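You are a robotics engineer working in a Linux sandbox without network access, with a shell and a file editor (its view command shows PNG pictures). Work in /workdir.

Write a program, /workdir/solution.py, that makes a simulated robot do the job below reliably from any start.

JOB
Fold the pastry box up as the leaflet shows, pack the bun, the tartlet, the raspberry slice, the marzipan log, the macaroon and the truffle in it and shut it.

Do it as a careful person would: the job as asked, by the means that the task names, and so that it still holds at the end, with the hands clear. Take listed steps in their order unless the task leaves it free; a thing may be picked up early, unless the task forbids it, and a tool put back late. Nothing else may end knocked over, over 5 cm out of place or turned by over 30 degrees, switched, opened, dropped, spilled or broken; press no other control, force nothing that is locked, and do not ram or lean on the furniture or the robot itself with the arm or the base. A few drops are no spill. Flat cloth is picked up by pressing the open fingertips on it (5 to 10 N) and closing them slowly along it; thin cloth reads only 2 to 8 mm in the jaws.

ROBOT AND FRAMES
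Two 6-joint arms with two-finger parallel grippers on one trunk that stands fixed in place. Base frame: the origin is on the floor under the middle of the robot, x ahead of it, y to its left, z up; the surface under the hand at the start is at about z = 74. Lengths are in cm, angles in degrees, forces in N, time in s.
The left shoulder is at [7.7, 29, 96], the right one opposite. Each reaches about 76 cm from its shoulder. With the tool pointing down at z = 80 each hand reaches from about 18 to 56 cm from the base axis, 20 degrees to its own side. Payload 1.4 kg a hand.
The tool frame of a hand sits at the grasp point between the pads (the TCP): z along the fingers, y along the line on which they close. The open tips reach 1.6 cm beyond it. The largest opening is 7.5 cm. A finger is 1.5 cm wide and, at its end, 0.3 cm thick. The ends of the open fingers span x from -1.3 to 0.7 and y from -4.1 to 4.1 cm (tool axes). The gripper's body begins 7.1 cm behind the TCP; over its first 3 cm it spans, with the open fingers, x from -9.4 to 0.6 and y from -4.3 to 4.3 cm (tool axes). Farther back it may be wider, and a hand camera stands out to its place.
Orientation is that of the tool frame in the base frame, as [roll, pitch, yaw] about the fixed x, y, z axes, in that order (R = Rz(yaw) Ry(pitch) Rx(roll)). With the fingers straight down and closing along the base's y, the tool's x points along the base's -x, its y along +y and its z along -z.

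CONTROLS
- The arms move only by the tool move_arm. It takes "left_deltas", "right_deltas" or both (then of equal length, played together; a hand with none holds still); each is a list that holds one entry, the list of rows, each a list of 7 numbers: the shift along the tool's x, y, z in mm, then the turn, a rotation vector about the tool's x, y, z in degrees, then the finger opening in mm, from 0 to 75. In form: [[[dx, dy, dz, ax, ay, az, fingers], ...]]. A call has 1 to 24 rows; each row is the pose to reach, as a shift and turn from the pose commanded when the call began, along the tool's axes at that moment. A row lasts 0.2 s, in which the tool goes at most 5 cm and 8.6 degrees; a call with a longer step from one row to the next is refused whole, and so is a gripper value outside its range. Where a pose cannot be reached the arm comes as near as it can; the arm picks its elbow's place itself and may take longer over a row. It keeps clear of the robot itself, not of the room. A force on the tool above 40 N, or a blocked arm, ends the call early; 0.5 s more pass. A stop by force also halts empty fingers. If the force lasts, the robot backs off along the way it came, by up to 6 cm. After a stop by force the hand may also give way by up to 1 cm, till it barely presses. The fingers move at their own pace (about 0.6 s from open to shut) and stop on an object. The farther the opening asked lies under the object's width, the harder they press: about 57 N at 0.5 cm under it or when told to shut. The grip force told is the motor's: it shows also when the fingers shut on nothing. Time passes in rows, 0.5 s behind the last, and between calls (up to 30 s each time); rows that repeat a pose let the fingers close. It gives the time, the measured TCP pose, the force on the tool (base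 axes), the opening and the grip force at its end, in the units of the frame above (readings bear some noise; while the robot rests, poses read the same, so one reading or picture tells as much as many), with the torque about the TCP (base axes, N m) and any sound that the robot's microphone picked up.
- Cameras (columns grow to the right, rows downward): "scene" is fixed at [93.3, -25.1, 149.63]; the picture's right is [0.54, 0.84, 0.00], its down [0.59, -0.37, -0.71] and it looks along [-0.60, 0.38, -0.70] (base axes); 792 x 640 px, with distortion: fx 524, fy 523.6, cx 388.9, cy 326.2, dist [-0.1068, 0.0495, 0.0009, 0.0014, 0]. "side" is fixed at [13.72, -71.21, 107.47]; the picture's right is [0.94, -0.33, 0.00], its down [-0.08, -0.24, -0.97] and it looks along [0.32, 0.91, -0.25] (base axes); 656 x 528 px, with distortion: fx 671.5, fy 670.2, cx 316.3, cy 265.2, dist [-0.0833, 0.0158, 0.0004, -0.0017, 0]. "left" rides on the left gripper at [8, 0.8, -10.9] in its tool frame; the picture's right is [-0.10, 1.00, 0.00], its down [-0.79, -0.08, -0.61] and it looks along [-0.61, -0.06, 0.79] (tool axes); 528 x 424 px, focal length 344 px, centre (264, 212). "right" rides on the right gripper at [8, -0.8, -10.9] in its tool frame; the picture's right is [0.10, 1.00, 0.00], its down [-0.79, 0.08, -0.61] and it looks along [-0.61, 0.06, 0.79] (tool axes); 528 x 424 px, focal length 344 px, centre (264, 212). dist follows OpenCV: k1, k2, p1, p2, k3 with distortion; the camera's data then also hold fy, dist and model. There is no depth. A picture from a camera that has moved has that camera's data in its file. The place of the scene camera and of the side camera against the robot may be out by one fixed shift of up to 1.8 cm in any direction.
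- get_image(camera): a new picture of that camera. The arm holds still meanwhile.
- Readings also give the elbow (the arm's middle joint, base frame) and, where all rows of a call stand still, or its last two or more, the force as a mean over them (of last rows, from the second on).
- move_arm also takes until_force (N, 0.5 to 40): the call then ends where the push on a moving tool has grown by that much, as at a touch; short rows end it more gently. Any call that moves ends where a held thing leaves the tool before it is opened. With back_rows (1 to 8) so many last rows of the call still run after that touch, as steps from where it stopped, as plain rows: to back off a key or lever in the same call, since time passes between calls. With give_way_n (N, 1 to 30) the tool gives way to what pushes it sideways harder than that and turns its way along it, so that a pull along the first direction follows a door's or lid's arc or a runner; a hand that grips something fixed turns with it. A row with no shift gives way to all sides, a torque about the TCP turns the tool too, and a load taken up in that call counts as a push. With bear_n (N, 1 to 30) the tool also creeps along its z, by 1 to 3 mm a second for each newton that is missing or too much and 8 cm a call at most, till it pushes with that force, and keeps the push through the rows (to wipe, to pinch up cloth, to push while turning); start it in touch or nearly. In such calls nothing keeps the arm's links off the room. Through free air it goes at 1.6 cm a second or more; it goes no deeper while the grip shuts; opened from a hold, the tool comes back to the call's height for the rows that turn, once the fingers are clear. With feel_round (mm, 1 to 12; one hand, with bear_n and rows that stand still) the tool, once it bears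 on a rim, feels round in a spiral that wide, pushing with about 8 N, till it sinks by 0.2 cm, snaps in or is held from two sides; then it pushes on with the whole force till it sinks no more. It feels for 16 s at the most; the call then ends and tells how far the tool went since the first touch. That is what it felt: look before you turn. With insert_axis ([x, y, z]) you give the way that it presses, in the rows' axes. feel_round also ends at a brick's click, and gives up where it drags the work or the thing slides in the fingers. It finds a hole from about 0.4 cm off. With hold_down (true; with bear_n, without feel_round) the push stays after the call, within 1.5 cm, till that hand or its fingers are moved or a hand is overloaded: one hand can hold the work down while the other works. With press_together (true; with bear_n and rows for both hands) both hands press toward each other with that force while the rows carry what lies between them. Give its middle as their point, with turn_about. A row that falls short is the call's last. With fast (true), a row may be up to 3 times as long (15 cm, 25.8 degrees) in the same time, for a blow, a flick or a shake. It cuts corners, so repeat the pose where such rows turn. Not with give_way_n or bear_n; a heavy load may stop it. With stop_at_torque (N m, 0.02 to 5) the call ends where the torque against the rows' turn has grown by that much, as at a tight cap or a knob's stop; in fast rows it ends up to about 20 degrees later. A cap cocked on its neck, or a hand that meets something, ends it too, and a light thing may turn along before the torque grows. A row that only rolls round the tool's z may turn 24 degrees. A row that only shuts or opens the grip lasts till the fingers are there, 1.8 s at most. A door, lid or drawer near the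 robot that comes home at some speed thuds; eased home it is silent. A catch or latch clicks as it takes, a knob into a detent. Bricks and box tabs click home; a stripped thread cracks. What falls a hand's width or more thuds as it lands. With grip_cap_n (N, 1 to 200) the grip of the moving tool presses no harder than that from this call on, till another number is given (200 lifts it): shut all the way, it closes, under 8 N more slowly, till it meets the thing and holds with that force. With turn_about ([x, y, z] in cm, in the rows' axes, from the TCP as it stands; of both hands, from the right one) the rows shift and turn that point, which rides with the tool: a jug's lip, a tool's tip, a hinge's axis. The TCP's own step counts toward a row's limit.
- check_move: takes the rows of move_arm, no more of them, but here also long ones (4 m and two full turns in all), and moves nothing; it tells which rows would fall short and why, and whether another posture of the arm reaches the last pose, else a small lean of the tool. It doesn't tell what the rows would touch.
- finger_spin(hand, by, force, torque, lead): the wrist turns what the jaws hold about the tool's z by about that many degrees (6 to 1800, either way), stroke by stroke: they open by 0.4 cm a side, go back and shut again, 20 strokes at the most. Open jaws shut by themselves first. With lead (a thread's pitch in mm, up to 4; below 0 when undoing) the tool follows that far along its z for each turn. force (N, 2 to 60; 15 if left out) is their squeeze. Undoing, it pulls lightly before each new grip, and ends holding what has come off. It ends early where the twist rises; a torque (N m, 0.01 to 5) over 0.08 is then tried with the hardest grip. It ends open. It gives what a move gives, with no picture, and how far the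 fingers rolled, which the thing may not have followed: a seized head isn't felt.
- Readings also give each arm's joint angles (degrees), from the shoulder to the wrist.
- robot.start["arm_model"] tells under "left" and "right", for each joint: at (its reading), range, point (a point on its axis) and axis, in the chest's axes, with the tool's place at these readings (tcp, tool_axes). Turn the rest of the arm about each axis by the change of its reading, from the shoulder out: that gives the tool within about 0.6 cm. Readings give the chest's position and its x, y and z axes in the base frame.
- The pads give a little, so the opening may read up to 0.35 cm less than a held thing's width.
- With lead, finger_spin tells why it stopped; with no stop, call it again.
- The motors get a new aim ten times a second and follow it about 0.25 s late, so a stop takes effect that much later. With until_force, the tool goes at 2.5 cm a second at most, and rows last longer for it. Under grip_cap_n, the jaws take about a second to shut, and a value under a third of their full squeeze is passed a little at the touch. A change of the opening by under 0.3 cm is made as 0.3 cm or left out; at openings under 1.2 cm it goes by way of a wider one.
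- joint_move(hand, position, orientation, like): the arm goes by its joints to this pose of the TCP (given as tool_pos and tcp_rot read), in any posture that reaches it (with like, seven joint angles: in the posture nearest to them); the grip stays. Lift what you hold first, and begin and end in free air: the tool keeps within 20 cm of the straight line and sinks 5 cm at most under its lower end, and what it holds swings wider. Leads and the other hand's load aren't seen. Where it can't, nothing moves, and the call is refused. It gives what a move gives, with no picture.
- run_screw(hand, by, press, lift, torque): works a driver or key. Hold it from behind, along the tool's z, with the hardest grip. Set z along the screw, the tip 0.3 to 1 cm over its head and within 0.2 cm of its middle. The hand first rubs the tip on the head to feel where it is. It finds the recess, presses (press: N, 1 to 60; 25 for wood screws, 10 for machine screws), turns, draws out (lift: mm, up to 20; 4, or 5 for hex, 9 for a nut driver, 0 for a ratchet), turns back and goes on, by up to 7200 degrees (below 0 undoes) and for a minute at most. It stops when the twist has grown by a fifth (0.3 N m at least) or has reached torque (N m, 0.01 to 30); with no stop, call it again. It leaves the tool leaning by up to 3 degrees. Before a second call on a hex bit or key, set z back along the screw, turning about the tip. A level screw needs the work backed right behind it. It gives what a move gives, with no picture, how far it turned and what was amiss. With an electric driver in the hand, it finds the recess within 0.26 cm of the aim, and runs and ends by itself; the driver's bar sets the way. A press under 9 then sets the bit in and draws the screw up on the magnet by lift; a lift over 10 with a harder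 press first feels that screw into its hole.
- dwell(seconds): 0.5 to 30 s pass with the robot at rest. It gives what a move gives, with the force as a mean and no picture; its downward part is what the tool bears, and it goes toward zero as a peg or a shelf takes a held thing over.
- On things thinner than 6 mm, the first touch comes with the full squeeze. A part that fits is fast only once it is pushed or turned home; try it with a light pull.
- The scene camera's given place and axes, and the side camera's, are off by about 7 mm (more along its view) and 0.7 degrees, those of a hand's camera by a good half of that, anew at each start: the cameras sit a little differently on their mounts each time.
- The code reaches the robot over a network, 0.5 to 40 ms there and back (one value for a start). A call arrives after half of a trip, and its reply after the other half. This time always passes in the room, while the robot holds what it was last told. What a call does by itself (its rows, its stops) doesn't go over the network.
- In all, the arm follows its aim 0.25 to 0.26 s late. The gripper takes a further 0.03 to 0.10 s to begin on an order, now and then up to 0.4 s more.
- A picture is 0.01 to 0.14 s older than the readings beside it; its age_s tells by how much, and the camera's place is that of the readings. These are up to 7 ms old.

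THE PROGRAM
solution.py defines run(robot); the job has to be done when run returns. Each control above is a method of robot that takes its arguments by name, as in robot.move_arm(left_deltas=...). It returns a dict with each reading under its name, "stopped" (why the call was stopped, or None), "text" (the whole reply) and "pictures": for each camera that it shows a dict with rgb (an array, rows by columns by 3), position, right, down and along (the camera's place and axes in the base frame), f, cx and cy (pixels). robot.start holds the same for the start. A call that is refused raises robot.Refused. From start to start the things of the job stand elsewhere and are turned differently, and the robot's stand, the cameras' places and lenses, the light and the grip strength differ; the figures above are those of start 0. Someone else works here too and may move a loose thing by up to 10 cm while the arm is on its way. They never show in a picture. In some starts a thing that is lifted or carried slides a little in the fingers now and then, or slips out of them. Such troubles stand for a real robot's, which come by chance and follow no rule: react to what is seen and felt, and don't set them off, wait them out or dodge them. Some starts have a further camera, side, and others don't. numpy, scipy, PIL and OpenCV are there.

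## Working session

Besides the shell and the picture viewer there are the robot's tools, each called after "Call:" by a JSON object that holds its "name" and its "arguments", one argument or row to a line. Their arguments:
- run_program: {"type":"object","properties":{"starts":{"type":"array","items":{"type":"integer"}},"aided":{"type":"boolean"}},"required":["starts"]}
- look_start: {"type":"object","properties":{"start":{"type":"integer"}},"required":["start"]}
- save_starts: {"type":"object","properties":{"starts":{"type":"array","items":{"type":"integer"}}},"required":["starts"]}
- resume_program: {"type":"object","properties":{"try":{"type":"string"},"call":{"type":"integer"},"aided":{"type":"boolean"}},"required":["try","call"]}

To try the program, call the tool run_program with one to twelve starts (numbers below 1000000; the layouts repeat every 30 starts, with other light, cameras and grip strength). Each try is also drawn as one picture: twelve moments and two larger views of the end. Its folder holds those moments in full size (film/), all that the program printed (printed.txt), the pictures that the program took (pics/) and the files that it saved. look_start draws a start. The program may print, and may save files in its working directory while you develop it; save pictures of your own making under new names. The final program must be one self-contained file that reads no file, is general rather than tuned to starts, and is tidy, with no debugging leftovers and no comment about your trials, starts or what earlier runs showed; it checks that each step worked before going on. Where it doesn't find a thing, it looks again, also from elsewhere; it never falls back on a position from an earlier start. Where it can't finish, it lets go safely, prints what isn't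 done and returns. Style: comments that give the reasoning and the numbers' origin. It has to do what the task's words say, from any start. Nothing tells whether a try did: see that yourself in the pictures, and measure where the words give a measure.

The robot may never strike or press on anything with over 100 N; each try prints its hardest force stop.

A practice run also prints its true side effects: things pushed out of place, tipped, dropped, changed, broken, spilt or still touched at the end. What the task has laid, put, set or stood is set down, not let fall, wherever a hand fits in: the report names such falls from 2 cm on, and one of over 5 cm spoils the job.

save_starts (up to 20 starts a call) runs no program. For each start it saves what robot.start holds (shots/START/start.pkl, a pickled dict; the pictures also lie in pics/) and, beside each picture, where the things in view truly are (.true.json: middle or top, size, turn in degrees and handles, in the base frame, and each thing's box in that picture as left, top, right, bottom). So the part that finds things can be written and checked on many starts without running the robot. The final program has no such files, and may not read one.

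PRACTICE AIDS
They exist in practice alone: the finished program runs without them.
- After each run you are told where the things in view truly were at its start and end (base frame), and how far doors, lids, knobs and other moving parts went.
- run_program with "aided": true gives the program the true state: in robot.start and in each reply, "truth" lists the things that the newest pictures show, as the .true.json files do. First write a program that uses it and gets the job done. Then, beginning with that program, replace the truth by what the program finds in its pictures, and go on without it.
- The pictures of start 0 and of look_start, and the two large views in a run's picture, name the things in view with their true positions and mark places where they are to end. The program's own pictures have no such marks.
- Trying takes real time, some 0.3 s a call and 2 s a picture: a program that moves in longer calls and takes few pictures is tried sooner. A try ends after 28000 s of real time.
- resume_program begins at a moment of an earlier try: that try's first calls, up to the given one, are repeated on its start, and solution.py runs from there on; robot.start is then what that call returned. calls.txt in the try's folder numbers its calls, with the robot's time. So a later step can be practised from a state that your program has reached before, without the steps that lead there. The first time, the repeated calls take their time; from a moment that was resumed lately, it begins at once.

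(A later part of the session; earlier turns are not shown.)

```bash
cd /workdir; cat src/60_pastry.py src/65_pack.py; ls runs/100_start3006 runs/100_start3006/pics | head -20
```

```text
# ------------------------------------------------------------------------------------ the pastries

def circle(radius, z, step=20):
    return np.array([(radius * cos(a), radius * sin(a), z) for a in range(0, 360, step)])


# A pastry has points that span its shape, patches of points with the colours that they may show, and
# points round it, all from the middle of its foot with x along it.  A colour is log brightness (less
# the board's), log(red / green) and log(green / blue).
Pastry = namedtuple("Pastry", "width slot shape patches ring")


def round_pastry(slot, profile, colours, *patches):
    radius, top = np.max(profile, 0)
    skin = np.r_[circle(0.55 * radius, top - 0.15, 45), circle(0.82 * radius, 1.5, 30)]
    return Pastry(2 * radius, slot, np.concatenate([circle(*ring) for ring in profile]), [(skin, colours), *patches],
                  circle(radius + 0.5, 0, 24))


def long_pastry(slot, section, colours, ends):
    """5.4 cm long, with the given cross section."""
    half, top = section.max(0)[:2]
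    across, upper = np.array([-0.7, -0.25, 0.25, 0.7]) * half, np.unique(section[section[:, 1] > 0.4 * top], axis=0)
    rows = lambda *xs: np.array([(x, y, np.interp(y, *upper.T[:2])) for x in xs for y in across])
    ring = np.r_[grid((-2.2, -1.1, 0, 1.1, 2.2), (-half - 0.55, half + 0.55), [0]), grid((-3.3, 3.3), (-1, 0, 1), [0])]
    return Pastry(2 * half, slot, np.array([(x, y, z) for x in (-2.7, 2.7) for y, z, _ in section]),
                  [(rows(-1.3, -0.45, 0.45, 1.3), colours), (rows(-2.4, -2, 2, 2.4), ends)], ring)


# Second colours are those in shade or in glare.
CRUST, ICING, CUSTARD = [(.42, .28, .58), (0, .3, .7)], [(.8, .05, .08)], [(.55, .15, 1.2), (.75, .1, .65)]
PINK, GREEN, ALMOND = [(.85, .3, -.07), (.9, .17, -.03)], [(.58, -.15, .49)], [(.62, .15, .33)]
CHOCOLATE, GLAZE = [(-.25, .29, .28)], [(-.35, .31, .32), (.25, .07, .1)]
# The slots leave a finger's room between the pastries, and keep them clear of the lid's wings and flap.
PASTRIES = {
    "bun": round_pastry((-4.3, 3), [(2.2, 0), (2.5, .5), (2.4, 1.2), (1.7, 1.8), (.9, 2)], CRUST,
                        (circle(0.35, 2, 60), ICING)),
    "tartlet": round_pastry((-4.3, -3.1), [(2.1, 0), (2.5, 1.6)], CUSTARD),
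    "raspberry slice": long_pastry((0.9, -3), grid((-1.6, 1.6), (0, 1.8), [0]), PINK, PINK),
    "marzipan log": long_pastry((0.6, 3.4), (circle(1, 0, 30) + Y) * [1.3, 1.1, 0], GREEN, GLAZE),
    "macaroon": round_pastry((5.2, 2), [(1.9, 0), (1.9, .9), (1.4, 1.7), (.5, 2.2)], ALMOND),
    "truffle": round_pastry((5.4, -3.3), [(1.1, 0), (1.65, .7), (1.55, 1.4), (.7, 2.1)], CHOCOLATE),
}
LONG = "raspberry slice", "marzipan log"
BOARD_TOP = TABLE + 0.8
# What a pastry may lie on: the board, the table and the box's floor.
GROUNDS = np.array([(0, .17, .33), (.72, .08, .14), (-.1, .21, .43)])
LEVELS = np.array([BOARD_TOP, TABLE, TABLE + 2 * HALF_CARD])
SHADE = np.array([-0.5, 0, 0.05])
SURE = 0.19                      # pastries mostly score 0.3 to 0.7, and other things under 0.17


def points_of(name, place):
    """A pastry's shape at a place: x, y, z of its foot, and yaw."""
    return place[:3] + PASTRIES[name].shape @ turn(UP, place[3]).T


def like(seen, colours):
    """How well each row of pixels matches one of the colours, 0 to 1."""
    colours = np.float32(colours)[:, None, None]
    spread = [0.3, 0.055, 0.08] + abs(colours) * [0, 0.05, 0.22]
    return np.exp(-0.5 * (((seen - colours) / spread) ** 2).sum(-1).min(0)).mean(1)


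def ring_round(view, name, places):
    """Pixels just outside the pastry's outline: by its foot on the camera's side, and by its top beyond."""
    ring, sight = PASTRIES[name].ring @ rotations(UP, -places[:, 3]), (places[:, None, :3] - view.eye) * [1, 1, 0]
    beyond = (ring * sight).sum(2, keepdims=True) / np.linalg.norm(sight, axis=2, keepdims=True)
    return view.project(places[:, None, :3] + ring + np.clip(0.9 + beyond / 2, 0, 1.8) * UP)


def ground_of(rings):
    """The darker part of each ring, but for the darkest: at the board's edge that is still the board."""
    count = rings.shape[1]
    return np.take_along_axis(rings, rings[..., :1].argsort(1)[:, count // 4:count // 2 + 1], 1).mean(1)


def likeness(view, name, places, box):
    """For each ground and place, 0 to 1: how much more the top than what lies round it is coloured like
    that pastry.  What lies round it also tells the light, and something of the camera's cast."""
    points, colours = zip(*PASTRIES[name].patches)
    pixels = [ring_round(view, name, places)]
    pixels += [view.project(places[:, None, :3] + p @ rotations(UP, -places[:, 3])) for p in points]
    clear = sample(view.free, np.concatenate(pixels, 1)).mean(1) ** 2
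    ring, *skins = (sample(view.colours, uv) for uv in pixels)
    boxed, round_it, scores = box.holds(places[:, :3]), ground_of(ring), []
    for ground, odds in zip(GROUNDS, (~boxed, 0.7 * ~boxed, boxed)):          # the board is likelier than the table
        cast = ((round_it - ground) * [1, 0.4, 0.4])[:, None]
        gains = [like(skin - cast, colour) - (colour is not ICING) * like(ring - cast, colour[:1])
                 for skin, colour in zip(skins, colours)]
        fitting = np.exp(-0.5 * (((round_it - ground)[:, 1:] / [0.12, 0.25]) ** 2).sum(1))
        scores.append(odds * clear * fitting * np.minimum(0.6 * gains[0] + 0.4 * gains[-1], 2 * gains[0]))
    return np.array(scores)


def outline_evidence(view, name, place, uv, normals, reach):
    """How much each pixel within reach along each normal looks like a pastry's edge: a sharp change of
    colour with ground outside it, be that in the light, in the pastry's shade, or the table beyond."""
    ring = ring_round(view, name, place[None])
    ground = np.median(sample(view.colours, ring)[0][np.argsort(-sample(view.free, ring)[0], kind="stable")[:11]], 0)
    lines = uv[:, None] + np.arange(-reach - 2, reach + 3)[None, :, None] * normals[:, None]
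    colours, free = sample(view.colours, lines), sample(view.free, lines)
    inside, outside = colours[:, :-4], colours[:, 4:]
    apart = lambda a, b: (((a - b) / [0.2, 0.05, 0.12]) ** 2).sum(-1)
    off = lambda a: np.min([apart(a, ground + other) for other in (0, SHADE / 2, SHADE, GROUNDS[1] - GROUNDS[0])], 0)
    strength = np.float32(apart(inside, outside) * (off(inside) > off(outside)) / (1 + (off(outside) / 4) ** 2))
    peak = cv2.dilate(strength, np.ones((1, 7), np.uint8))
    return strength ** 2 / ((1 + peak) * (peak + 1e-6)) * (free[:, 4:] > 0.9), free[:, reach + 2] > 0.9


def fit_pastry(view, name, start):
    """Draws the pastry's outline onto the picture.  Gives its place, and the share of the outline that shows."""
    place, spread = start.copy(), np.array([0.7, 0.7, 0.5, 10])
    scale = view.picture["f"] / np.linalg.norm(place[:3] - view.eye)
    for blur in np.array([0.4, 0.3, 0.25, 0.2, 0.15, 0.12]) * scale:
        hull = cv2.convexHull(np.float32(view.project(points_of(name, place))), returnPoints=False)[:, 0]

        def outline(at):
            corners = view.project(points_of(name, at)[hull])
            sides = np.roll(corners, -1, 0) - corners
            points = corners[:, None] + sides[:, None] * np.arange(0.1, 1, 0.2)[:, None]
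            return points.reshape(-1, 2), sides.repeat(5, 0) / 5

        uv, sides = outline(place)
        lengths = np.linalg.norm(sides, axis=1) + 1e-9
        normals = np.c_[sides[:, 1], -sides[:, 0]] / lengths[:, None]
        evidence, free = outline_evidence(view, name, place, uv, normals, int(3 * blur))
        offsets, trust = nearest_line(evidence, blur)
        J = np.array([((outline(place + 0.01 * e)[0] - uv) * normals).sum(1) for e in np.eye(4)]).T / 0.01
        weights = trust * lengths / scale / (2 * blur ** 2)
        place += np.linalg.solve(np.diag(spread ** -2.0) + J.T @ (J * weights[:, None]),
                                 (start - place) / spread ** 2 + J.T @ (weights * offsets)) * [1, 1, 1, name in LONG]
    return place, lengths @ (trust > 0.55) / max(lengths @ free, 0.7 * lengths.sum())


def at_level(view, place, level):
    """One picture tells the line of sight well and the range poorly, so the range is taken from the level."""
    ray = place[:3] + UP - view.eye
    return np.r_[place[:3] + ray * (level - place[2]) / ray[2], place[3]]


def refine(view, name, spot, yaws, box):
    """The place by this spot, with one of these yaws, that looks most like the pastry, and how sure that is."""
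    near = np.r_[spot[:3], 0] + grid(*[np.linspace(-1, 1, 9)] * 2, [0], yaws)
    odds = likeness(view, name, near, box)
    ground, best = np.unravel_index(odds.argmax(), odds.shape)
    place, shown = fit_pastry(view, name, at_level(view, near[best], LEVELS[ground]))
    return odds.max() * shown, name, at_level(view, place, LEVELS[ground])


def candidates(view, name, spots, box):
    """The three likeliest places among these spots.  Glare on a glaze can hide which way a long pastry
    lies, so its outline is tried in every direction."""
    long, found = name in LONG, []
    places = np.concatenate([np.c_[spots, np.full(len(spots), yaw)] for yaw in ((0, 60, 120) if long else [0])])
    scores = likeness(view, name, places, box).max(0) if len(places) else [0]
    while len(found) < 3 and max(scores) > 0.1:
        spot, sectors = places[scores.argmax()], np.arange(0, 180, 6).reshape(6, -1) if long else [[0]]
        found.append(max((refine(view, name, spot, yaws, box) for yaws in sectors), key=lambda option: option[0]))
        scores[np.linalg.norm((places - spot)[:, :2], axis=1) < 3.5] = 0
    return found


def spots_in_view(view, centre, span, box):
    spots = grid(*[c + np.arange(-span, span, 0.8) for c in centre[:2]], [BOARD_TOP])
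    eye, tops = ((points - box.origin) @ box.R for points in (view.eye, spots + 1.5 * UP))
    return spots[(sample(view.free, view.project(spots + UP)[None])[0] > 0.9)
                 & (ray_hits(eye, tops, *placements(box.angles)).min(0) > 1)]


def find_pastries(view, centre, span, box, least=SURE):
    """The places of the pastries that show within span of the centre.  The surest choose first, so that
    none is taken for another."""
    spots, found = spots_in_view(view, centre, span, box), {}
    options = [option for name in PASTRIES for option in candidates(view, name, spots, box)]
    for sure, name, place in sorted(options, key=lambda option: -option[0]):
        apart = all(np.linalg.norm((place - other)[:2]) > 3.5 for other in found.values())
        if sure > least and name not in found and apart:
            found[name] = place
    return found


# ----------------------------------------------------------------------------------------- packing

# A pastry weighs about 0.35 N and dents from 7 N on.  Fingers that find themselves well under their cap
# close by 0.3 cm more, which adds 2 N on the soft bun but 5 N or more on the others: hence their low cap.
BUN_GRIP, GENTLE_GRIP = 3.5, 2
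EMPTY = 1                        # fingers that read less than this hold no pastry
HOVER = 4.7                      # from here the camera sees a pastry whole, ahead of the fingers
OVER_BOARD, OVER_WALL = 4.3, 6.3  # how high a pastry's foot is carried: 1.3 cm over the others, and over the rim


def grip_step(place, heading, lean, opening, up=0):
    """The fingertips just over a pastry's foot; friction keeps them 0.3 cm higher.  The hand leans outward,
    which adds to its reach and lifts the fingers' slanted edge clear of the walls."""
    R = turn(UP, heading) @ turn(Y, -lean) @ DOWN
    return Step(place[:3] + (0.75 + up) * UP + R @ [0.15, 0, 0.45], R, opening)


def clearance(arm, step, points):
    """How far the points stay from the wedge of the fingers and from the camera."""
    local = (points - step.tip) @ step.R
    x, y, z = local.T
    wedge = np.max([z, x - 0.7, (1.28 * z - 0.6 - x) / 1.62, -9.4 - x,
                    (abs(y) + 0.36 * z - step.opening / 2 - 0.3) / 1.06, abs(y) - 5], 0)
    return min(wedge.min(), np.linalg.norm(local - arm.camera_place, axis=1).min() - 3)


def slot_of(name):
    return np.array([*PASTRIES[name].slot, HALF_CARD, 90])


def put_need(arm, box, name):
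    """The headings and leans in which a hand has room to let go of a pastry in its slot.  The wedge
    is drawn a little large, and a light touch only nudges the box."""
    earlier = list(PASTRIES)[:list(PASTRIES).index(name)]
    points = np.concatenate([box.marks()] + [points_of(other, slot_of(other)) for other in earlier])
    ways = {(90 + off, lean): grip_step(slot_of(name), 90 + off, lean, PASTRIES[name].width + 0.5)
            for off in ((0, -10, 10) if name in LONG else (0, -12, 12, -24, 24)) for lean in (28, 34, 22, 38, 16, 10)}
    room = {way: clearance(arm, step, points) for way, step in ways.items()}
    return Need(arm, {way: [step, hovering(step)]
                      for way, step in ways.items() if room[way] > min(max(room.values()), 0.1) - 0.5})


def pack_needs(job):
    """The back row is the hardest to reach."""
    return [put_need(job.right, job.box, name) for name, pastry in PASTRIES.items() if pastry.slot[1] > 0]


def choose_grip(job, name, place):
    """How well a pastry can be had (below 0 it can't), and the headings and leans to take it and to put
    it in.  It swivels in the soft grip as it lands, so the two leans may differ; and closing fingers
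    turn a long one straight, so they may be set a little askew."""
    arm, box = job.right, job.box
    points = np.concatenate([box.point(box.marks())]
                            + [points_of(*item) for item in job.pastries.items() if item[0] != name])
    ease = lambda *steps: min(min(arm.margin(step.tip, step.R) for step in steps) / 4, 1)
    puts = {way: ease(*map(box.step, steps)) - abs(way[0] - 90) / 200 - abs(way[1] - 26) / 300
            for way, steps in put_need(arm, box, name).ways.items()}
    headings = grid((place[3], place[3] + 180), range(-24, 25, 8)) if name in LONG else grid(range(0, 360, 10), [0])
    options = []
    for heading, askew in headings:
        for lean in range(-26, 43, 4):
            step, hover = (grip_step(place, heading + askew, lean, PASTRIES[name].width + 2.2, up) for up in (0, HOVER))
            worth = ease(step, hover)
            if worth > -1:
                spin = arm.joints_for(step.tip, step.R)[0][5]
                worth = min(worth, clearance(arm, step, points) + 0.4) - abs(askew) / 80 - abs(spin) / 2000
                put = max(puts, key=lambda way: puts[way] - abs(way[1] - lean) / 90)
                options.append((worth + puts[put] - abs(put[1] - lean) / 90, worth, (heading + askew, lean), put))
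    return max(options)[1:] if options else (-1, None, None)


def close_up(job, name, place):
    """Where the right hand's camera sees a pastry that is expected at this place, or None."""
    view = job.view(job.right)
    options = candidates(view, name, spots_in_view(view, place, 2.5, job.box), job.box)
    sure, _, found = max(options, key=lambda option: option[0], default=(0, name, place))
    return at_level(view, found, place[2]) if sure > 0.7 * SURE else None


def pick_up(job, name, way):
    """A last picture from just over the pastry takes out what the calibration leaves.  Gives its place."""
    arm, width, place = job.right, PASTRIES[name].width, job.pastries[name]
    hover, ahead = grip_step(place, *way, 7.5, HOVER), turn(UP, way[0])[:, 0]
    job.travel(arm, hover, job.height(), grip_cap_n=FREE_GRIP)
    job.settle(arm, hover)
    found = close_up(job, name, place)
    if found is None or abs(sin(found[3] - place[3])) > 0.5:
        job.doubt(hover.tip, f"the {name} seems to have been moved")
        found = place
    # The view is slanted, so along it an error in the hand's height shows as a shift: half of that is believed.
    shift = found[:3] - place[:3]
    shift -= np.clip(shift @ ahead / 2, -0.6, 0.6) * ahead
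    place = np.r_[place[:3] + shift + job.shortfall * (ahead - 0.6 * UP), found[3]]
    at = lambda opening, up=0: grip_step(place, *way, opening, up)
    wide = min(width + 2.2 + (5.4 * abs(sin(way[0] - place[3])) if name in LONG else 0), 7.5)
    job.move(arm, [at(wide, HOVER), at(wide, 2.5)], 0.4)
    job.settle(arm, at(wide, 2.5))
    job.move(arm, [at(wide)], 0.2)
    job.move(arm, [at(0)], grip_cap_n=BUN_GRIP if name == "bun" else GENTLE_GRIP)
    if width - 1.7 < arm.opening < width + 0.9:           # the pads and the pastry give by up to 1.1 cm
        return place
    # Fingers that miss the middle of a round pastry squeeze it out the other way, which tells where to aim next.
    job.move(arm, [at(wide)] * 4 + [at(wide, HOVER), hover], 0.3)
    after = close_up(job, name, found)
    pushed = 0 if after is None else (after - found)[:3] @ ahead
    if abs(pushed) > 0.7:
        job.shortfall = np.clip(job.shortfall + 0.7 * np.sign(pushed), -0.7, 1.4)
    raise Trouble(f"the fingers missed the {name}")


def held_opening(arm, name):
    """The opening to ask for with a pastry in the fingers.  The slice would yield to one step of 0.3 cm
    after another, so it is left less than half a step, which the gripper doesn't make."""
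    return max(arm.opening - 0.14, 0) if name == "raspberry slice" else 0


def emptied(job):
    """Whether the pastry has slipped out.  Empty fingers read up to 2 N, so under 3 N they are shut to tell."""
    if job.right.grip < 3:
        job.move(job.right, [Step(*job.right.pose(), 0)] * 7)
    return job.right.opening < EMPTY


def carry(job, name, place, way):
    """To over the place, no higher than need be."""
    arm, goal, steps = job.right, grip_step(place, *way, held_opening(job.right, name)), []
    (tip, R), end = arm.pose(), arm.joints_for(goal.tip, goal.R)[0]
    count = int(max(abs(end - arm.joints).max() / 4, np.linalg.norm(goal.tip - tip) / 2)) + 1
    for share in np.linspace(0, 1, count + 1):
        p, R = arm.pose(arm.joints + share * (end - arm.joints))
        near = abs((p - job.box.origin) @ job.box.R)[:2].max() < 14      # half the box, half a pastry, a step and a cm
        steps.append(Step(np.r_[p[:2], TABLE + 0.4 + (OVER_WALL if near else OVER_BOARD)], R, goal.opening))
    over = goal._replace(tip=np.r_[goal.tip[:2], steps[-1].tip[2]])
    job.move(arm, steps + [over] * 2, 0.6, carrying=True)
    job.settle(arm, over)
    if emptied(job):
        raise Trouble("the pastry has slipped out")


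def set_down(job, name, place, way):
    """Shutting the fingers again over it tells whether it has stayed down."""
    arm, at = job.right, lambda opening, up: grip_step(place, *way, opening, up)
    for spare in (0.5, 1.2, 2):
        held, wide = held_opening(arm, name), max(PASTRIES[name].width, arm.opening) + spare
        job.move(arm, [at(held, 1.7), at(held, -0.1)], 0.25, carrying=True)
        job.move(arm, [at(wide, -0.1)] * 4)
        job.move(arm, [at(wide, 2.5), at(wide, OVER_WALL)], 0.25)
        job.move(arm, [at(0, OVER_WALL)])
        if arm.opening < EMPTY:
            break
    job.pastries[name] = place


runs/100_start3006:
calls.txt
film
film.png
pics
printed.txt
solution.py

runs/100_start3006/pics:
000_left.json
000_left.png
000_right.json
000_right.png
000_scene.json
000_scene.png
000_side.json
000_side.png
002_scene.json
002_scene.png
006_left.json
```

```bash
cd /workdir; tail -n 75 runs/100_start3006/calls.txt | cut -c1-260; ls runs/100_start3006/pics | tail -30
```

```text
601 1478.6 s move_arm
602 1484.0 s move_arm
603 1486.3 s move_arm
604 1489.4 s move_arm
605 1492.1 s move_arm
606 1492.1 s get_image
607 1497.4 s move_arm
608 1497.4 s get_image
609 1503.0 s move_arm
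610 1503.0 s get_image
611 1509.2 s move_arm
612 1510.0 s move_arm
613 1511.3 s move_arm
614 1511.3 s get_image
615 1512.5 s move_arm
616 1513.9 s move_arm
617 1515.1 s move_arm
618 1518.2 s move_arm
619 1520.5 s move_arm
620 1523.6 s move_arm
621 1525.1 s move_arm
622 1525.8 s joint_move
623 1530.8 s move_arm
624 1530.8 s get_image
625 1537.1 s move_arm
626 1537.9 s move_arm
627 1539.2 s move_arm
628 1539.2 s get_image
629 1540.4 s move_arm
630 1541.7 s move_arm
631 1542.8 s move_arm
632 1545.7 s move_arm
633 1548.0 s move_arm
634 1549.9 s move_arm
635 1553.0 s move_arm
636 1554.6 s move_arm
637 1555.4 s joint_move
638 1560.3 s move_arm
639 1560.3 s get_image
640 1566.6 s move_arm
641 1567.3 s move_arm
642 1568.6 s move_arm
643 1568.6 s get_image
644 1569.8 s move_arm
645 1571.2 s move_arm
646 1572.3 s move_arm
647 1574.8 s move_arm
648 1576.5 s move_arm
649 1578.5 s move_arm
650 1581.6 s move_arm
651 1583.1 s move_arm
652 1583.8 s joint_move
653 1588.8 s move_arm
654 1588.8 s get_image
655 1595.1 s move_arm
656 1595.8 s move_arm
657 1595.8 s get_image
658 1597.1 s move_arm
659 1598.5 s move_arm
660 1599.6 s move_arm
661 1602.2 s move_arm
662 1604.2 s move_arm
663 1606.1 s move_arm
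664 1609.3 s move_arm
665 1610.8 s move_arm
666 1611.5 s joint_move
667 1616.5 s move_arm
668 1616.5 s get_image
669 1622.8 s move_arm
670 1623.5 s move_arm
671 1624.8 s move_arm
672 1624.9 s get_image
673 1628.0 s move_arm
674 1631.2 s move_arm
675 1634.1 s move_arm
640_right.json
640_right.png
651_right.json
651_right.png
655_right.json
655_right.png
664_right.json
664_right.png
666_scene.json
666_scene.png
668_right.json
668_right.png
672_right.json
672_right.png
682_right.json
682_right.png
686_right.json
686_right.png
697_right.json
697_right.png
701_right.json
701_right.png
713_right.json
713_right.png
716_right.json
716_right.png
727_right.json
727_right.png
731_right.json
731_right.png
```

```bash
cd /workdir; cat dev/mont.py | head -40; ls runs/100_start3006/pics | grep png | tail -24; ls runs/100_start3017/pics | grep png | tail -30; cat dev/build.py; cat dev/x3.py
```

```text
import sys
from PIL import Image, ImageDraw
def mont(files,out,cols=3,scale=1.0):
    ims=[Image.open(f).convert('RGB') for f in files]
    w=int(max(i.width for i in ims)*scale); h=int(max(i.height for i in ims)*scale)
    W=Image.new('RGB',(w*min(cols,len(ims)),h*((len(ims)+cols-1)//cols)))
    for k,(i,f) in enumerate(zip(ims,files)):
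        s=min(w/i.width,h/i.height); i=i.resize((int(i.width*s),int(i.height*s)),Image.LANCZOS)
        d=ImageDraw.Draw(i); d.rectangle((0,0,110,12),fill=(0,0,0)); d.text((2,0),f.split('/')[-1][:-4],fill=(255,255,0))
        W.paste(i,((k%cols)*w,(k//cols)*h))
    W.save(out)
if __name__=='__main__':
    mont(sys.argv[3:],'/tmp/m.png',int(sys.argv[1]),float(sys.argv[2]))
597_left.png
606_left.png
609_left.png
612_right.png
617_left.png
629_left.png
632_left.png
634_scene.png
636_right.png
640_right.png
651_right.png
655_right.png
664_right.png
666_scene.png
668_right.png
672_right.png
682_right.png
686_right.png
697_right.png
701_right.png
713_right.png
716_right.png
727_right.png
731_right.png
658_left.png
661_left.png
664_right.png
670_left.png
684_left.png
687_left.png
689_scene.png
690_scene.png
693_right.png
695_right.png
697_right.png
699_right.png
702_right.png
712_right.png
714_scene.png
717_right.png
719_right.png
721_right.png
723_right.png
726_right.png
737_right.png
740_right.png
751_right.png
754_right.png
766_right.png
769_right.png
780_right.png
783_right.png
794_right.png
797_right.png
import sys,glob,pickle,base64
src=''.join(open(f).read() for f in sorted(glob.glob('/workdir/src/*.py')))
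res=None
if len(sys.argv)>2:
    d=glob.glob(f'/workdir/runs/{sys.argv[2]}*')[0]; M=pickle.load(open(d+'/marks.pkl','rb'))
    if sys.argv[3].isdigit():
        n=int(sys.argv[3]); D=pickle.loads(max([m for m in M.values() if m[0]<=n],key=lambda m:m[0])[1]); log=pickle.load(open(d+'/log.pkl','rb'))
        st=[e for e in log if e[0]==n+1][0][4]; D['T']=[e for e in log if e[0]==n][0][5]; D['box']=(st['place'],st['angles']); D['arms']=st.get('arms') or [dict(calibration=c,sure=False) for c in st['cal']]; b=pickle.dumps(D)
    else: n,b=M[sys.argv[3]]
    res=(n,base64.b64encode(b).decode()); print('resume',d.split('/')[-1],n)
code=src+open('/workdir/dev/wrap.py').read()+open('/workdir/dev/xlib.py').read()+f'\nRESUME={res!r}\n'+open(f'/workdir/dev/{sys.argv[1]}.py').read()
compile(code,'s','exec'); open('/workdir/solution.py','w').write(code)
def main(job): stages(job,'bearings','shut')
```

```bash
cd /workdir; P=runs/100_start3006/pics; python dev/mont.py 4 0.75 $P/{636,640,651,655,664,668,672,682,686,697,701,713,716,727,731}_right.png $P/666_scene.png; cp /tmp/m.png /tmp/a.png; P=runs/100_start3017/pics; python dev/mont.py 4 0.75 $P/{693,695,697,699,702,712,717,719,721,723,726,737,740,751,754}_right.png $P/714_scene.png; cp /tmp/m.png /tmp/b.png
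```

```text
(no output)
```

View /tmp/a.png

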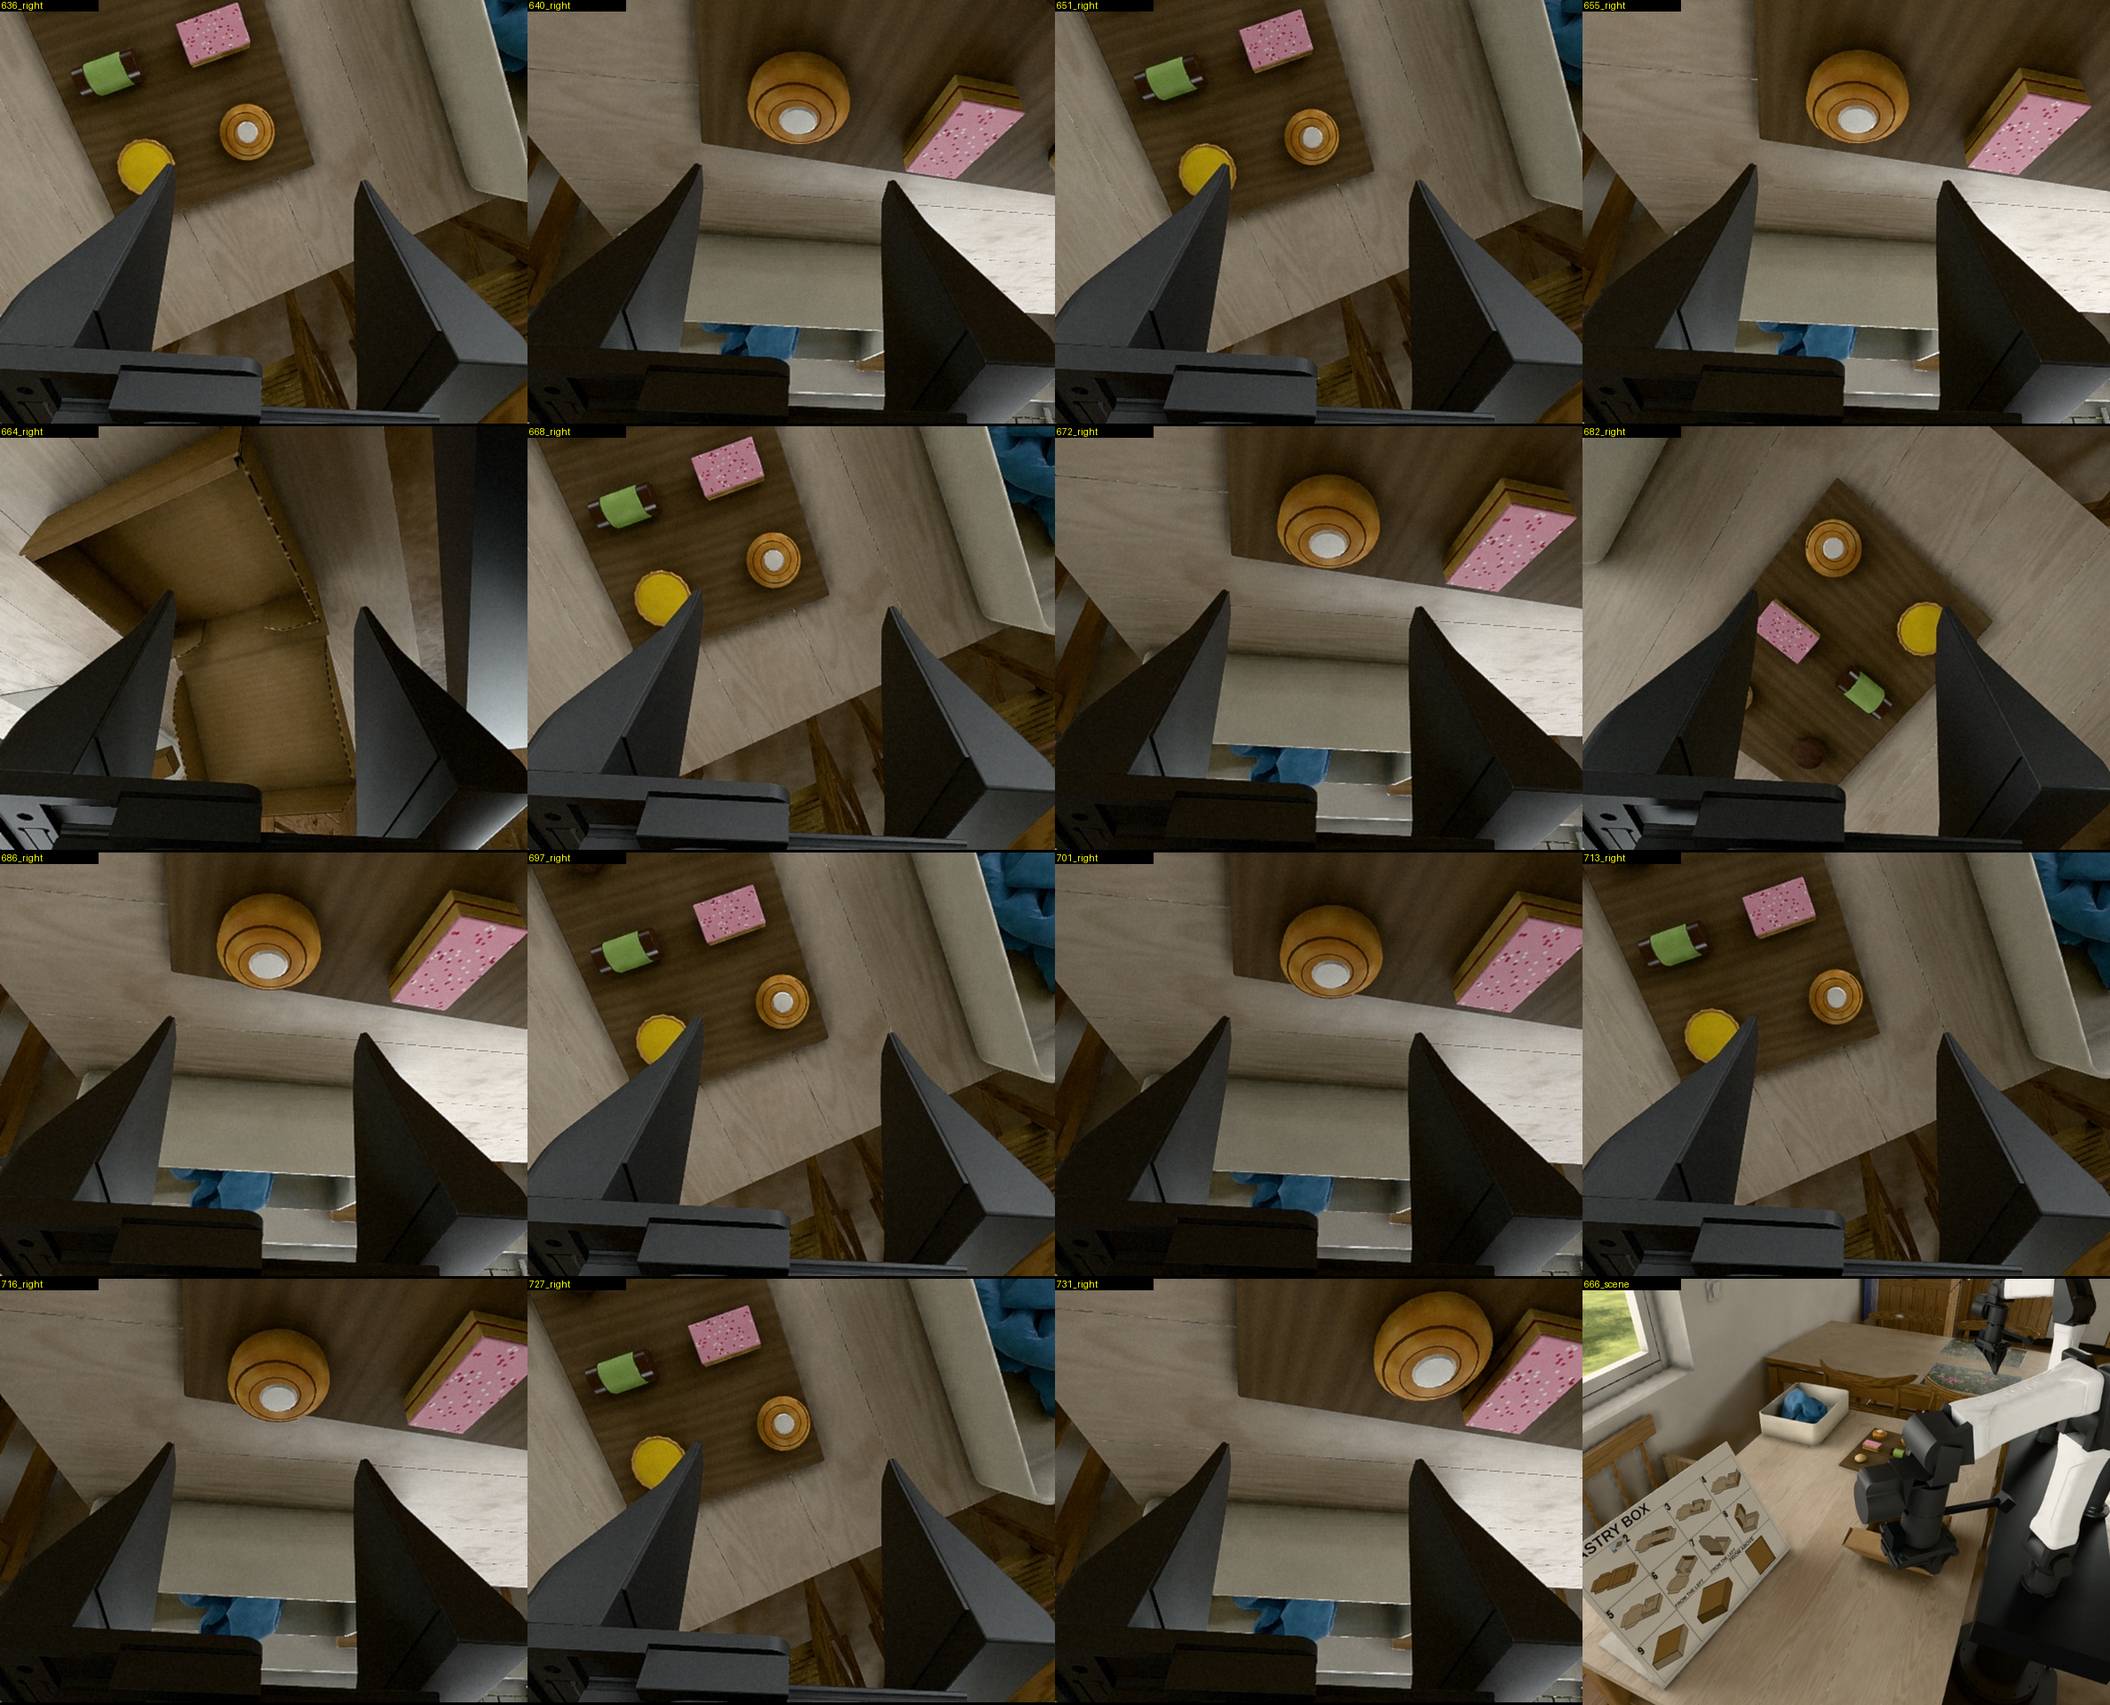

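View /tmp/b.png

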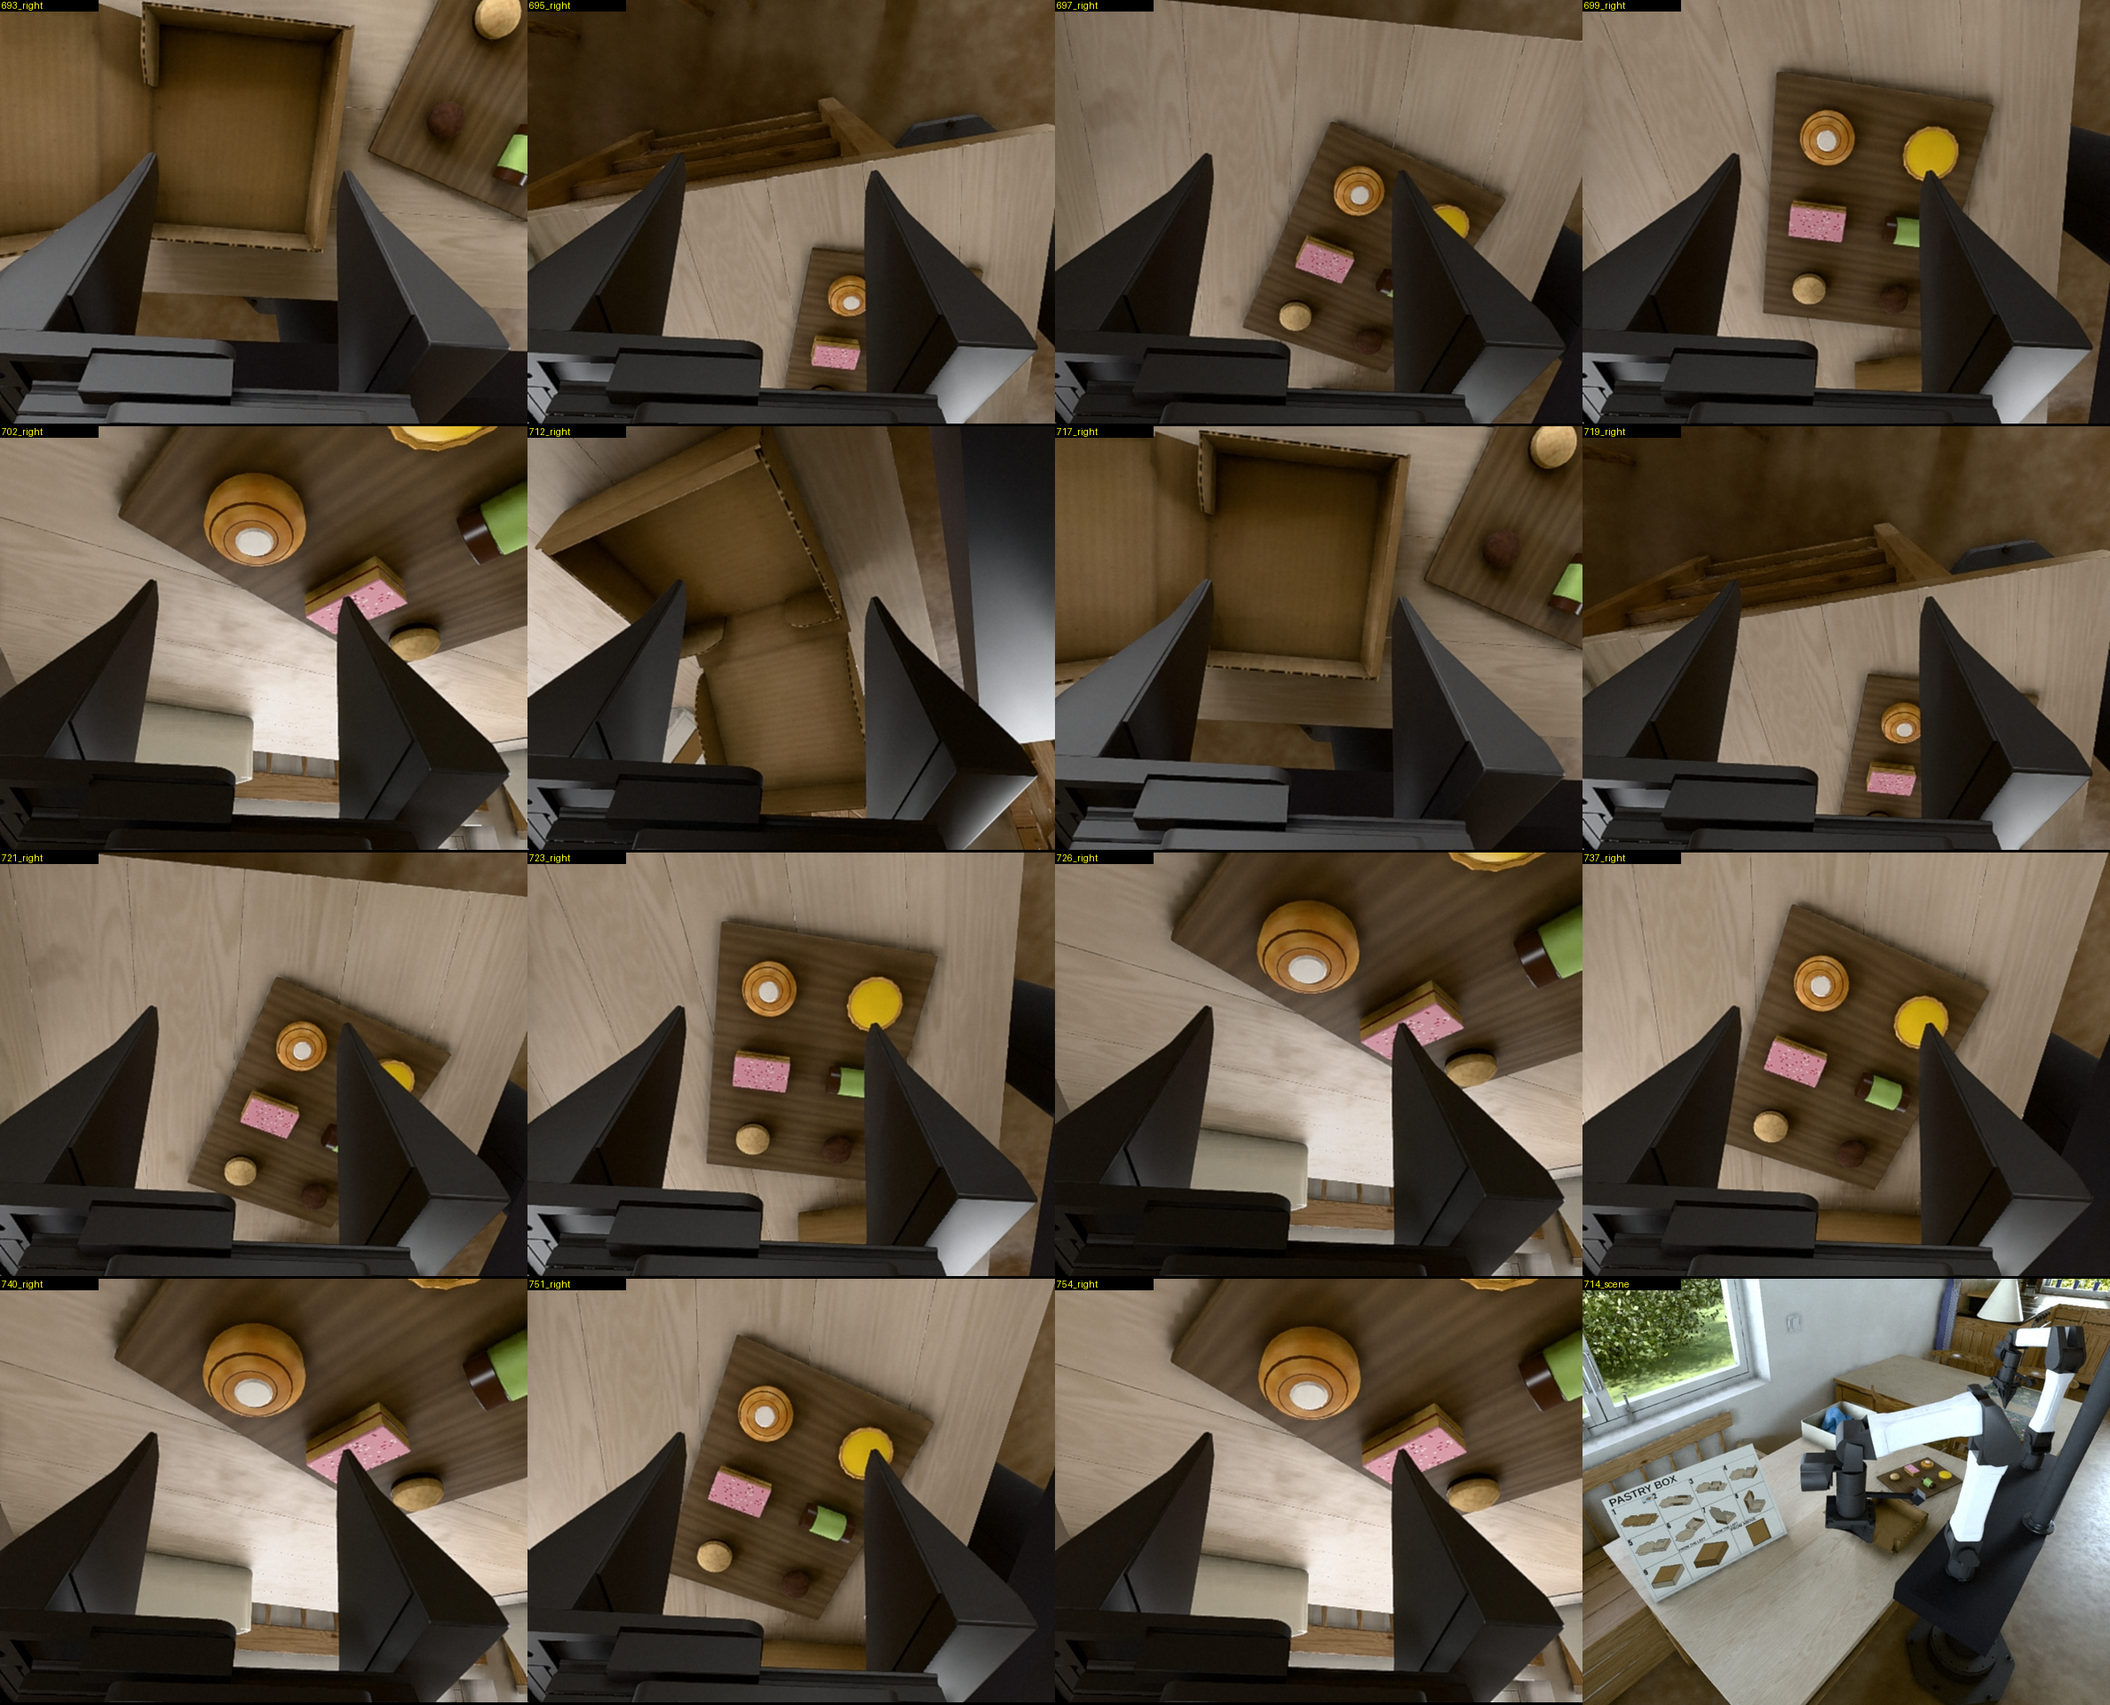

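```bash
cd /workdir; ls runs/100_start3004/pics | grep png | tail -42 | tr '\n' ' '; P=runs/100_start3004/pics; python dev/mont.py 6 0.6 $(ls $P/*.png | tail -36 | head -30); cat dev/wrap.py | head -80; cat dev/t55.py
```

```text
738_scene.png 741_right.png 743_right.png 745_right.png 747_right.png 749_right.png 752_right.png 759_scene.png 765_right.png 767_right.png 770_right.png 773_right.png 775_right.png 778_right.png 785_scene.png 791_right.png 793_right.png 796_right.png 807_right.png 809_right.png 817_scene.png 823_right.png 825_right.png 827_right.png 833_scene.png 839_right.png 841_right.png 844_right.png 852_scene.png 858_right.png 860_scene.png 863_right.png 866_right.png 872_scene.png 878_right.png 880_scene.png 882_right.png 889_left.png 907_left.png 910_left.png 912_left.png 915_left.png 
# ================= dev only =================
import zlib, pickle, base64, time, traceback
np.set_printoptions(precision=2, suppress=True, linewidth=200)
_out=open('out.txt','w')
def say(*a):
    _out.write(' '.join(str(x) for x in a)+'\n'); _out.flush()
SHORT={'front wall':'F','wall top':'T','inner wall':'I','back wall':'B','lid':'L','lid flap':'LF','right side':'rS','left side':'lS','right front ear':'rFE','left front ear':'lFE','right back ear':'rBE','left back ear':'lBE','right lid wing':'rW','left lid wing':'lW'}
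class Logged:
    def __init__(s,robot,n0=0):
        s.r=robot; s.start=robot.start; s.Refused=robot.Refused; s.n=n0; s.log=[]; s.T={}; s.shown={}; s.job=None; s.marks={}; s.offset=np.zeros(3); s.verbose=True; s.sides=['left']; s.see(robot.start)
    def see(s,rep):
        t=rep.get('truth') or []
        for x in (t if isinstance(t,list) else t['things']): s.T[x['name']]=x
    def __getattr__(s,name):
        def call(**k):
            rep=getattr(s.r,name)(**k); s.n+=1; s.see(rep); j=s.job
            st=None if j is None or getattr(j,'box',None) is None else dict(place=j.box.place.copy(),angles=dict(j.box.angles),cal=[j.left.calibration.copy(),j.right.calibration.copy()],arms=[{k:getattr(a,k) for k in('calibration','aim','aim_opening','sure')} for a in(j.left,j.right)])
            s.log.append((s.n,name,k,dict(rep),st,dict(s.T)))
            if name=='move_arm': s.sides=[h for h in('left','right') if h+'_deltas' in k]
            if name not in('get_image','check_move'):
                odd=[l for l in rep['text'].split('\n') if l and not l.startswith(('t:','left_','right_','chest','left joints allow','right joints allow','stops so far'))]
                if odd: say('   NOTE',s.n,' | '.join(odd)[:170])
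                if s.verbose and j is not None and getattr(j,'box',None) is not None:
                    pass
                    for h in getattr(s,'sides',['left']):
                        arm=getattr(j,h); arm.read(rep); s.line(arm,rep)
            return rep
        return call
    def box(s):
        t=s.T['pastry box']; b=Box(np.r_[t['centre'][:2],t['yaw']]+s.offset)
        for n in NAMES[1:]: b.angles[n]=s.T.get('pastry box '+n,{}).get('now',0.)
        return b
    def line(s,arm,rep):
        b=s.box() if 'pastry box' in s.T else s.job.box; tip,R=arm.pose(); p=(tip-b.origin)@b.R; ch=[]
        if 'pastry box' in s.T:
            for n in NAMES[1:]:
                if abs(b.angles[n]-s.shown.get(n,0))>.7: ch.append(f'{SHORT[n]}={b.angles[n]:.{int(n in("wall top","inner wall") and b.angles[n]>65)}f}'); s.shown[n]=b.angles[n]
            t=s.T['pastry box']; pl=np.r_[b.place,t['tilt']]
            if np.abs(pl-s.shown.get('pl',0)).max()>.25: ch.append('@%.1f,%.1f,%.1f t%.0f'%tuple(pl)); s.shown['pl']=pl
        z=b.R.T@R[:,2]; f=b.R.T@np.array(rep.get(arm.side+'_mean force',arm.force))
        say(f"{s.n} {arm.side[0]} {p[0]:.1f},{p[1]:.1f},{p[2]:.2f} z{np.degrees(np.arcsin(z[0])):.0f},{np.degrees(np.arcsin(z[1])):.0f} o{arm.opening:.2f} g{arm.grip:.0f} f{f[0]:.0f},{f[1]:.0f},{f[2]:.0f}",*ch)
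    def mark(s,name):
        j=s.job; say('== MARK',name,s.n)
        s.marks[name]=(s.n,pickle.dumps(dict(T=s.T,offset=s.offset,arms=[{k:getattr(a,k) for k in('calibration','aim','aim_opening','sure')} for a in(j.left,j.right)],box=(j.box.place,j.box.angles),extra=dict(mount=j.mount,ground=zlib.compress(pickle.dumps(j.ground.__dict__)),pastries=getattr(j,'pastries',None) and {k:tuple(v) for k,v in j.pastries.items()}))))
def run(robot):
    r=Logged(robot,RESUME[0] if RESUME else 0); job=(Job if 'Job' in globals() else Body)(r); r.job=job
    if RESUME:
        d=pickle.loads(base64.b64decode(RESUME[1])); r.T={**d['T'],**r.T}; r.offset=d.get('offset',np.zeros(3))
        for a,x in zip((job.left,job.right),d['arms']): a.__dict__.update(x)
        job.box=Box(*d['box']); job.mount=d['extra']['mount']; job.ground=Ground.__new__(Ground); job.ground.__dict__.update(pickle.loads(zlib.decompress(d['extra']['ground'])))
        r.marks['resumed']=(RESUME[0],base64.b64decode(RESUME[1]))
    try: main(job)
    except GiveUp as e: say('!! GiveUp',e)
    except Exception: say('!!'+traceback.format_exc()[-900:])
    finally: say('END',r.n,r.log[-1][3].get('t') if r.log else 0); pickle.dump(r.log,open('log.pkl','wb')); pickle.dump(r.marks,open('marks.pkl','wb'))
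exec(open('/workdir/dev/off.py').read())
src=open('/workdir/src/60_pastry.py').read()
f=src[src.index('def fit_pastry'):src.index('def at_level')].replace('fit_pastry','fit_free').replace('[0.7, 0.7, 0.5, 10]','[3,3,3.,10]'); exec(f)
rows=[]
for d in sorted(sum([glob.glob(f'/workdir/runs/{a}_*') for a in sys.argv[1:]],[])):
    run=d.split('/')[-1]
    if not os.path.exists(d+'/log.pkl'): continue
    log=load(run); E={e[0]:e for e in log}
    picks=[e[0] for e in log if e[1]=='move_arm' and e[2].get('grip_cap_n',99)<6 and 'right_deltas' in e[2] and e[2]['right_deltas'][0][-1][6]==0]
    if not picks: continue
    pic={max(k for k in E if k<n and E[k][1]=='get_image'):n for n in picks}
    for n,c,v,tb,arm in views(run):
        if n in pic:
            p=pic[n]; a=Arm('right',E[p-1][3]); a.calibration=arm.calibration; tip,R=a.pose()
            T0,T1=E[p-1][5],E[p][5]
            name=min((k for k in PASTRIES if k in T0),key=lambda k:np.linalg.norm(np.array(T0[k]['centre'][:2])-tip[:2]))
            h=unit(-R[:,0]*[1,1,0]); t=T0[name]; true=np.r_[t['centre'][:2],t['foot_top_z'][0],t['yaw']]
            box=Box(E[n][4]['place'],E[n][4]['angles'])
            o=candidates(v,name,spots_in_view(v,true,3.5,box),box)
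            if not o: continue
            sure,_,f=max(o,key=lambda o:o[0]); g,sh=fit_free(v,name,f); g,sh=fit_free(v,name,g)
            d1=np.array(T1[name]['centre'])-t['centre']
            raw=a.read_pose[0]+a.read_pose[1]@TCP_TO_TIP
            print(run[-4:],p,name[:4],'reach %.0f lean %.0f'%(np.linalg.norm((tip-a.foot)[:2]),np.degrees(np.arcsin(R[:,2]@h))),'push %.1f'%(d1@h),'freez %.2f'%(g[2]-f[2]),'tip-found %.1f'%((tip-f[:3])@h),'z %.2f raw %.2f'%(tip[2]-f[2],raw[2]-f[2]),'o %.2f'%E[p][3]['right_opening'],flush=True)
    del log,E
```

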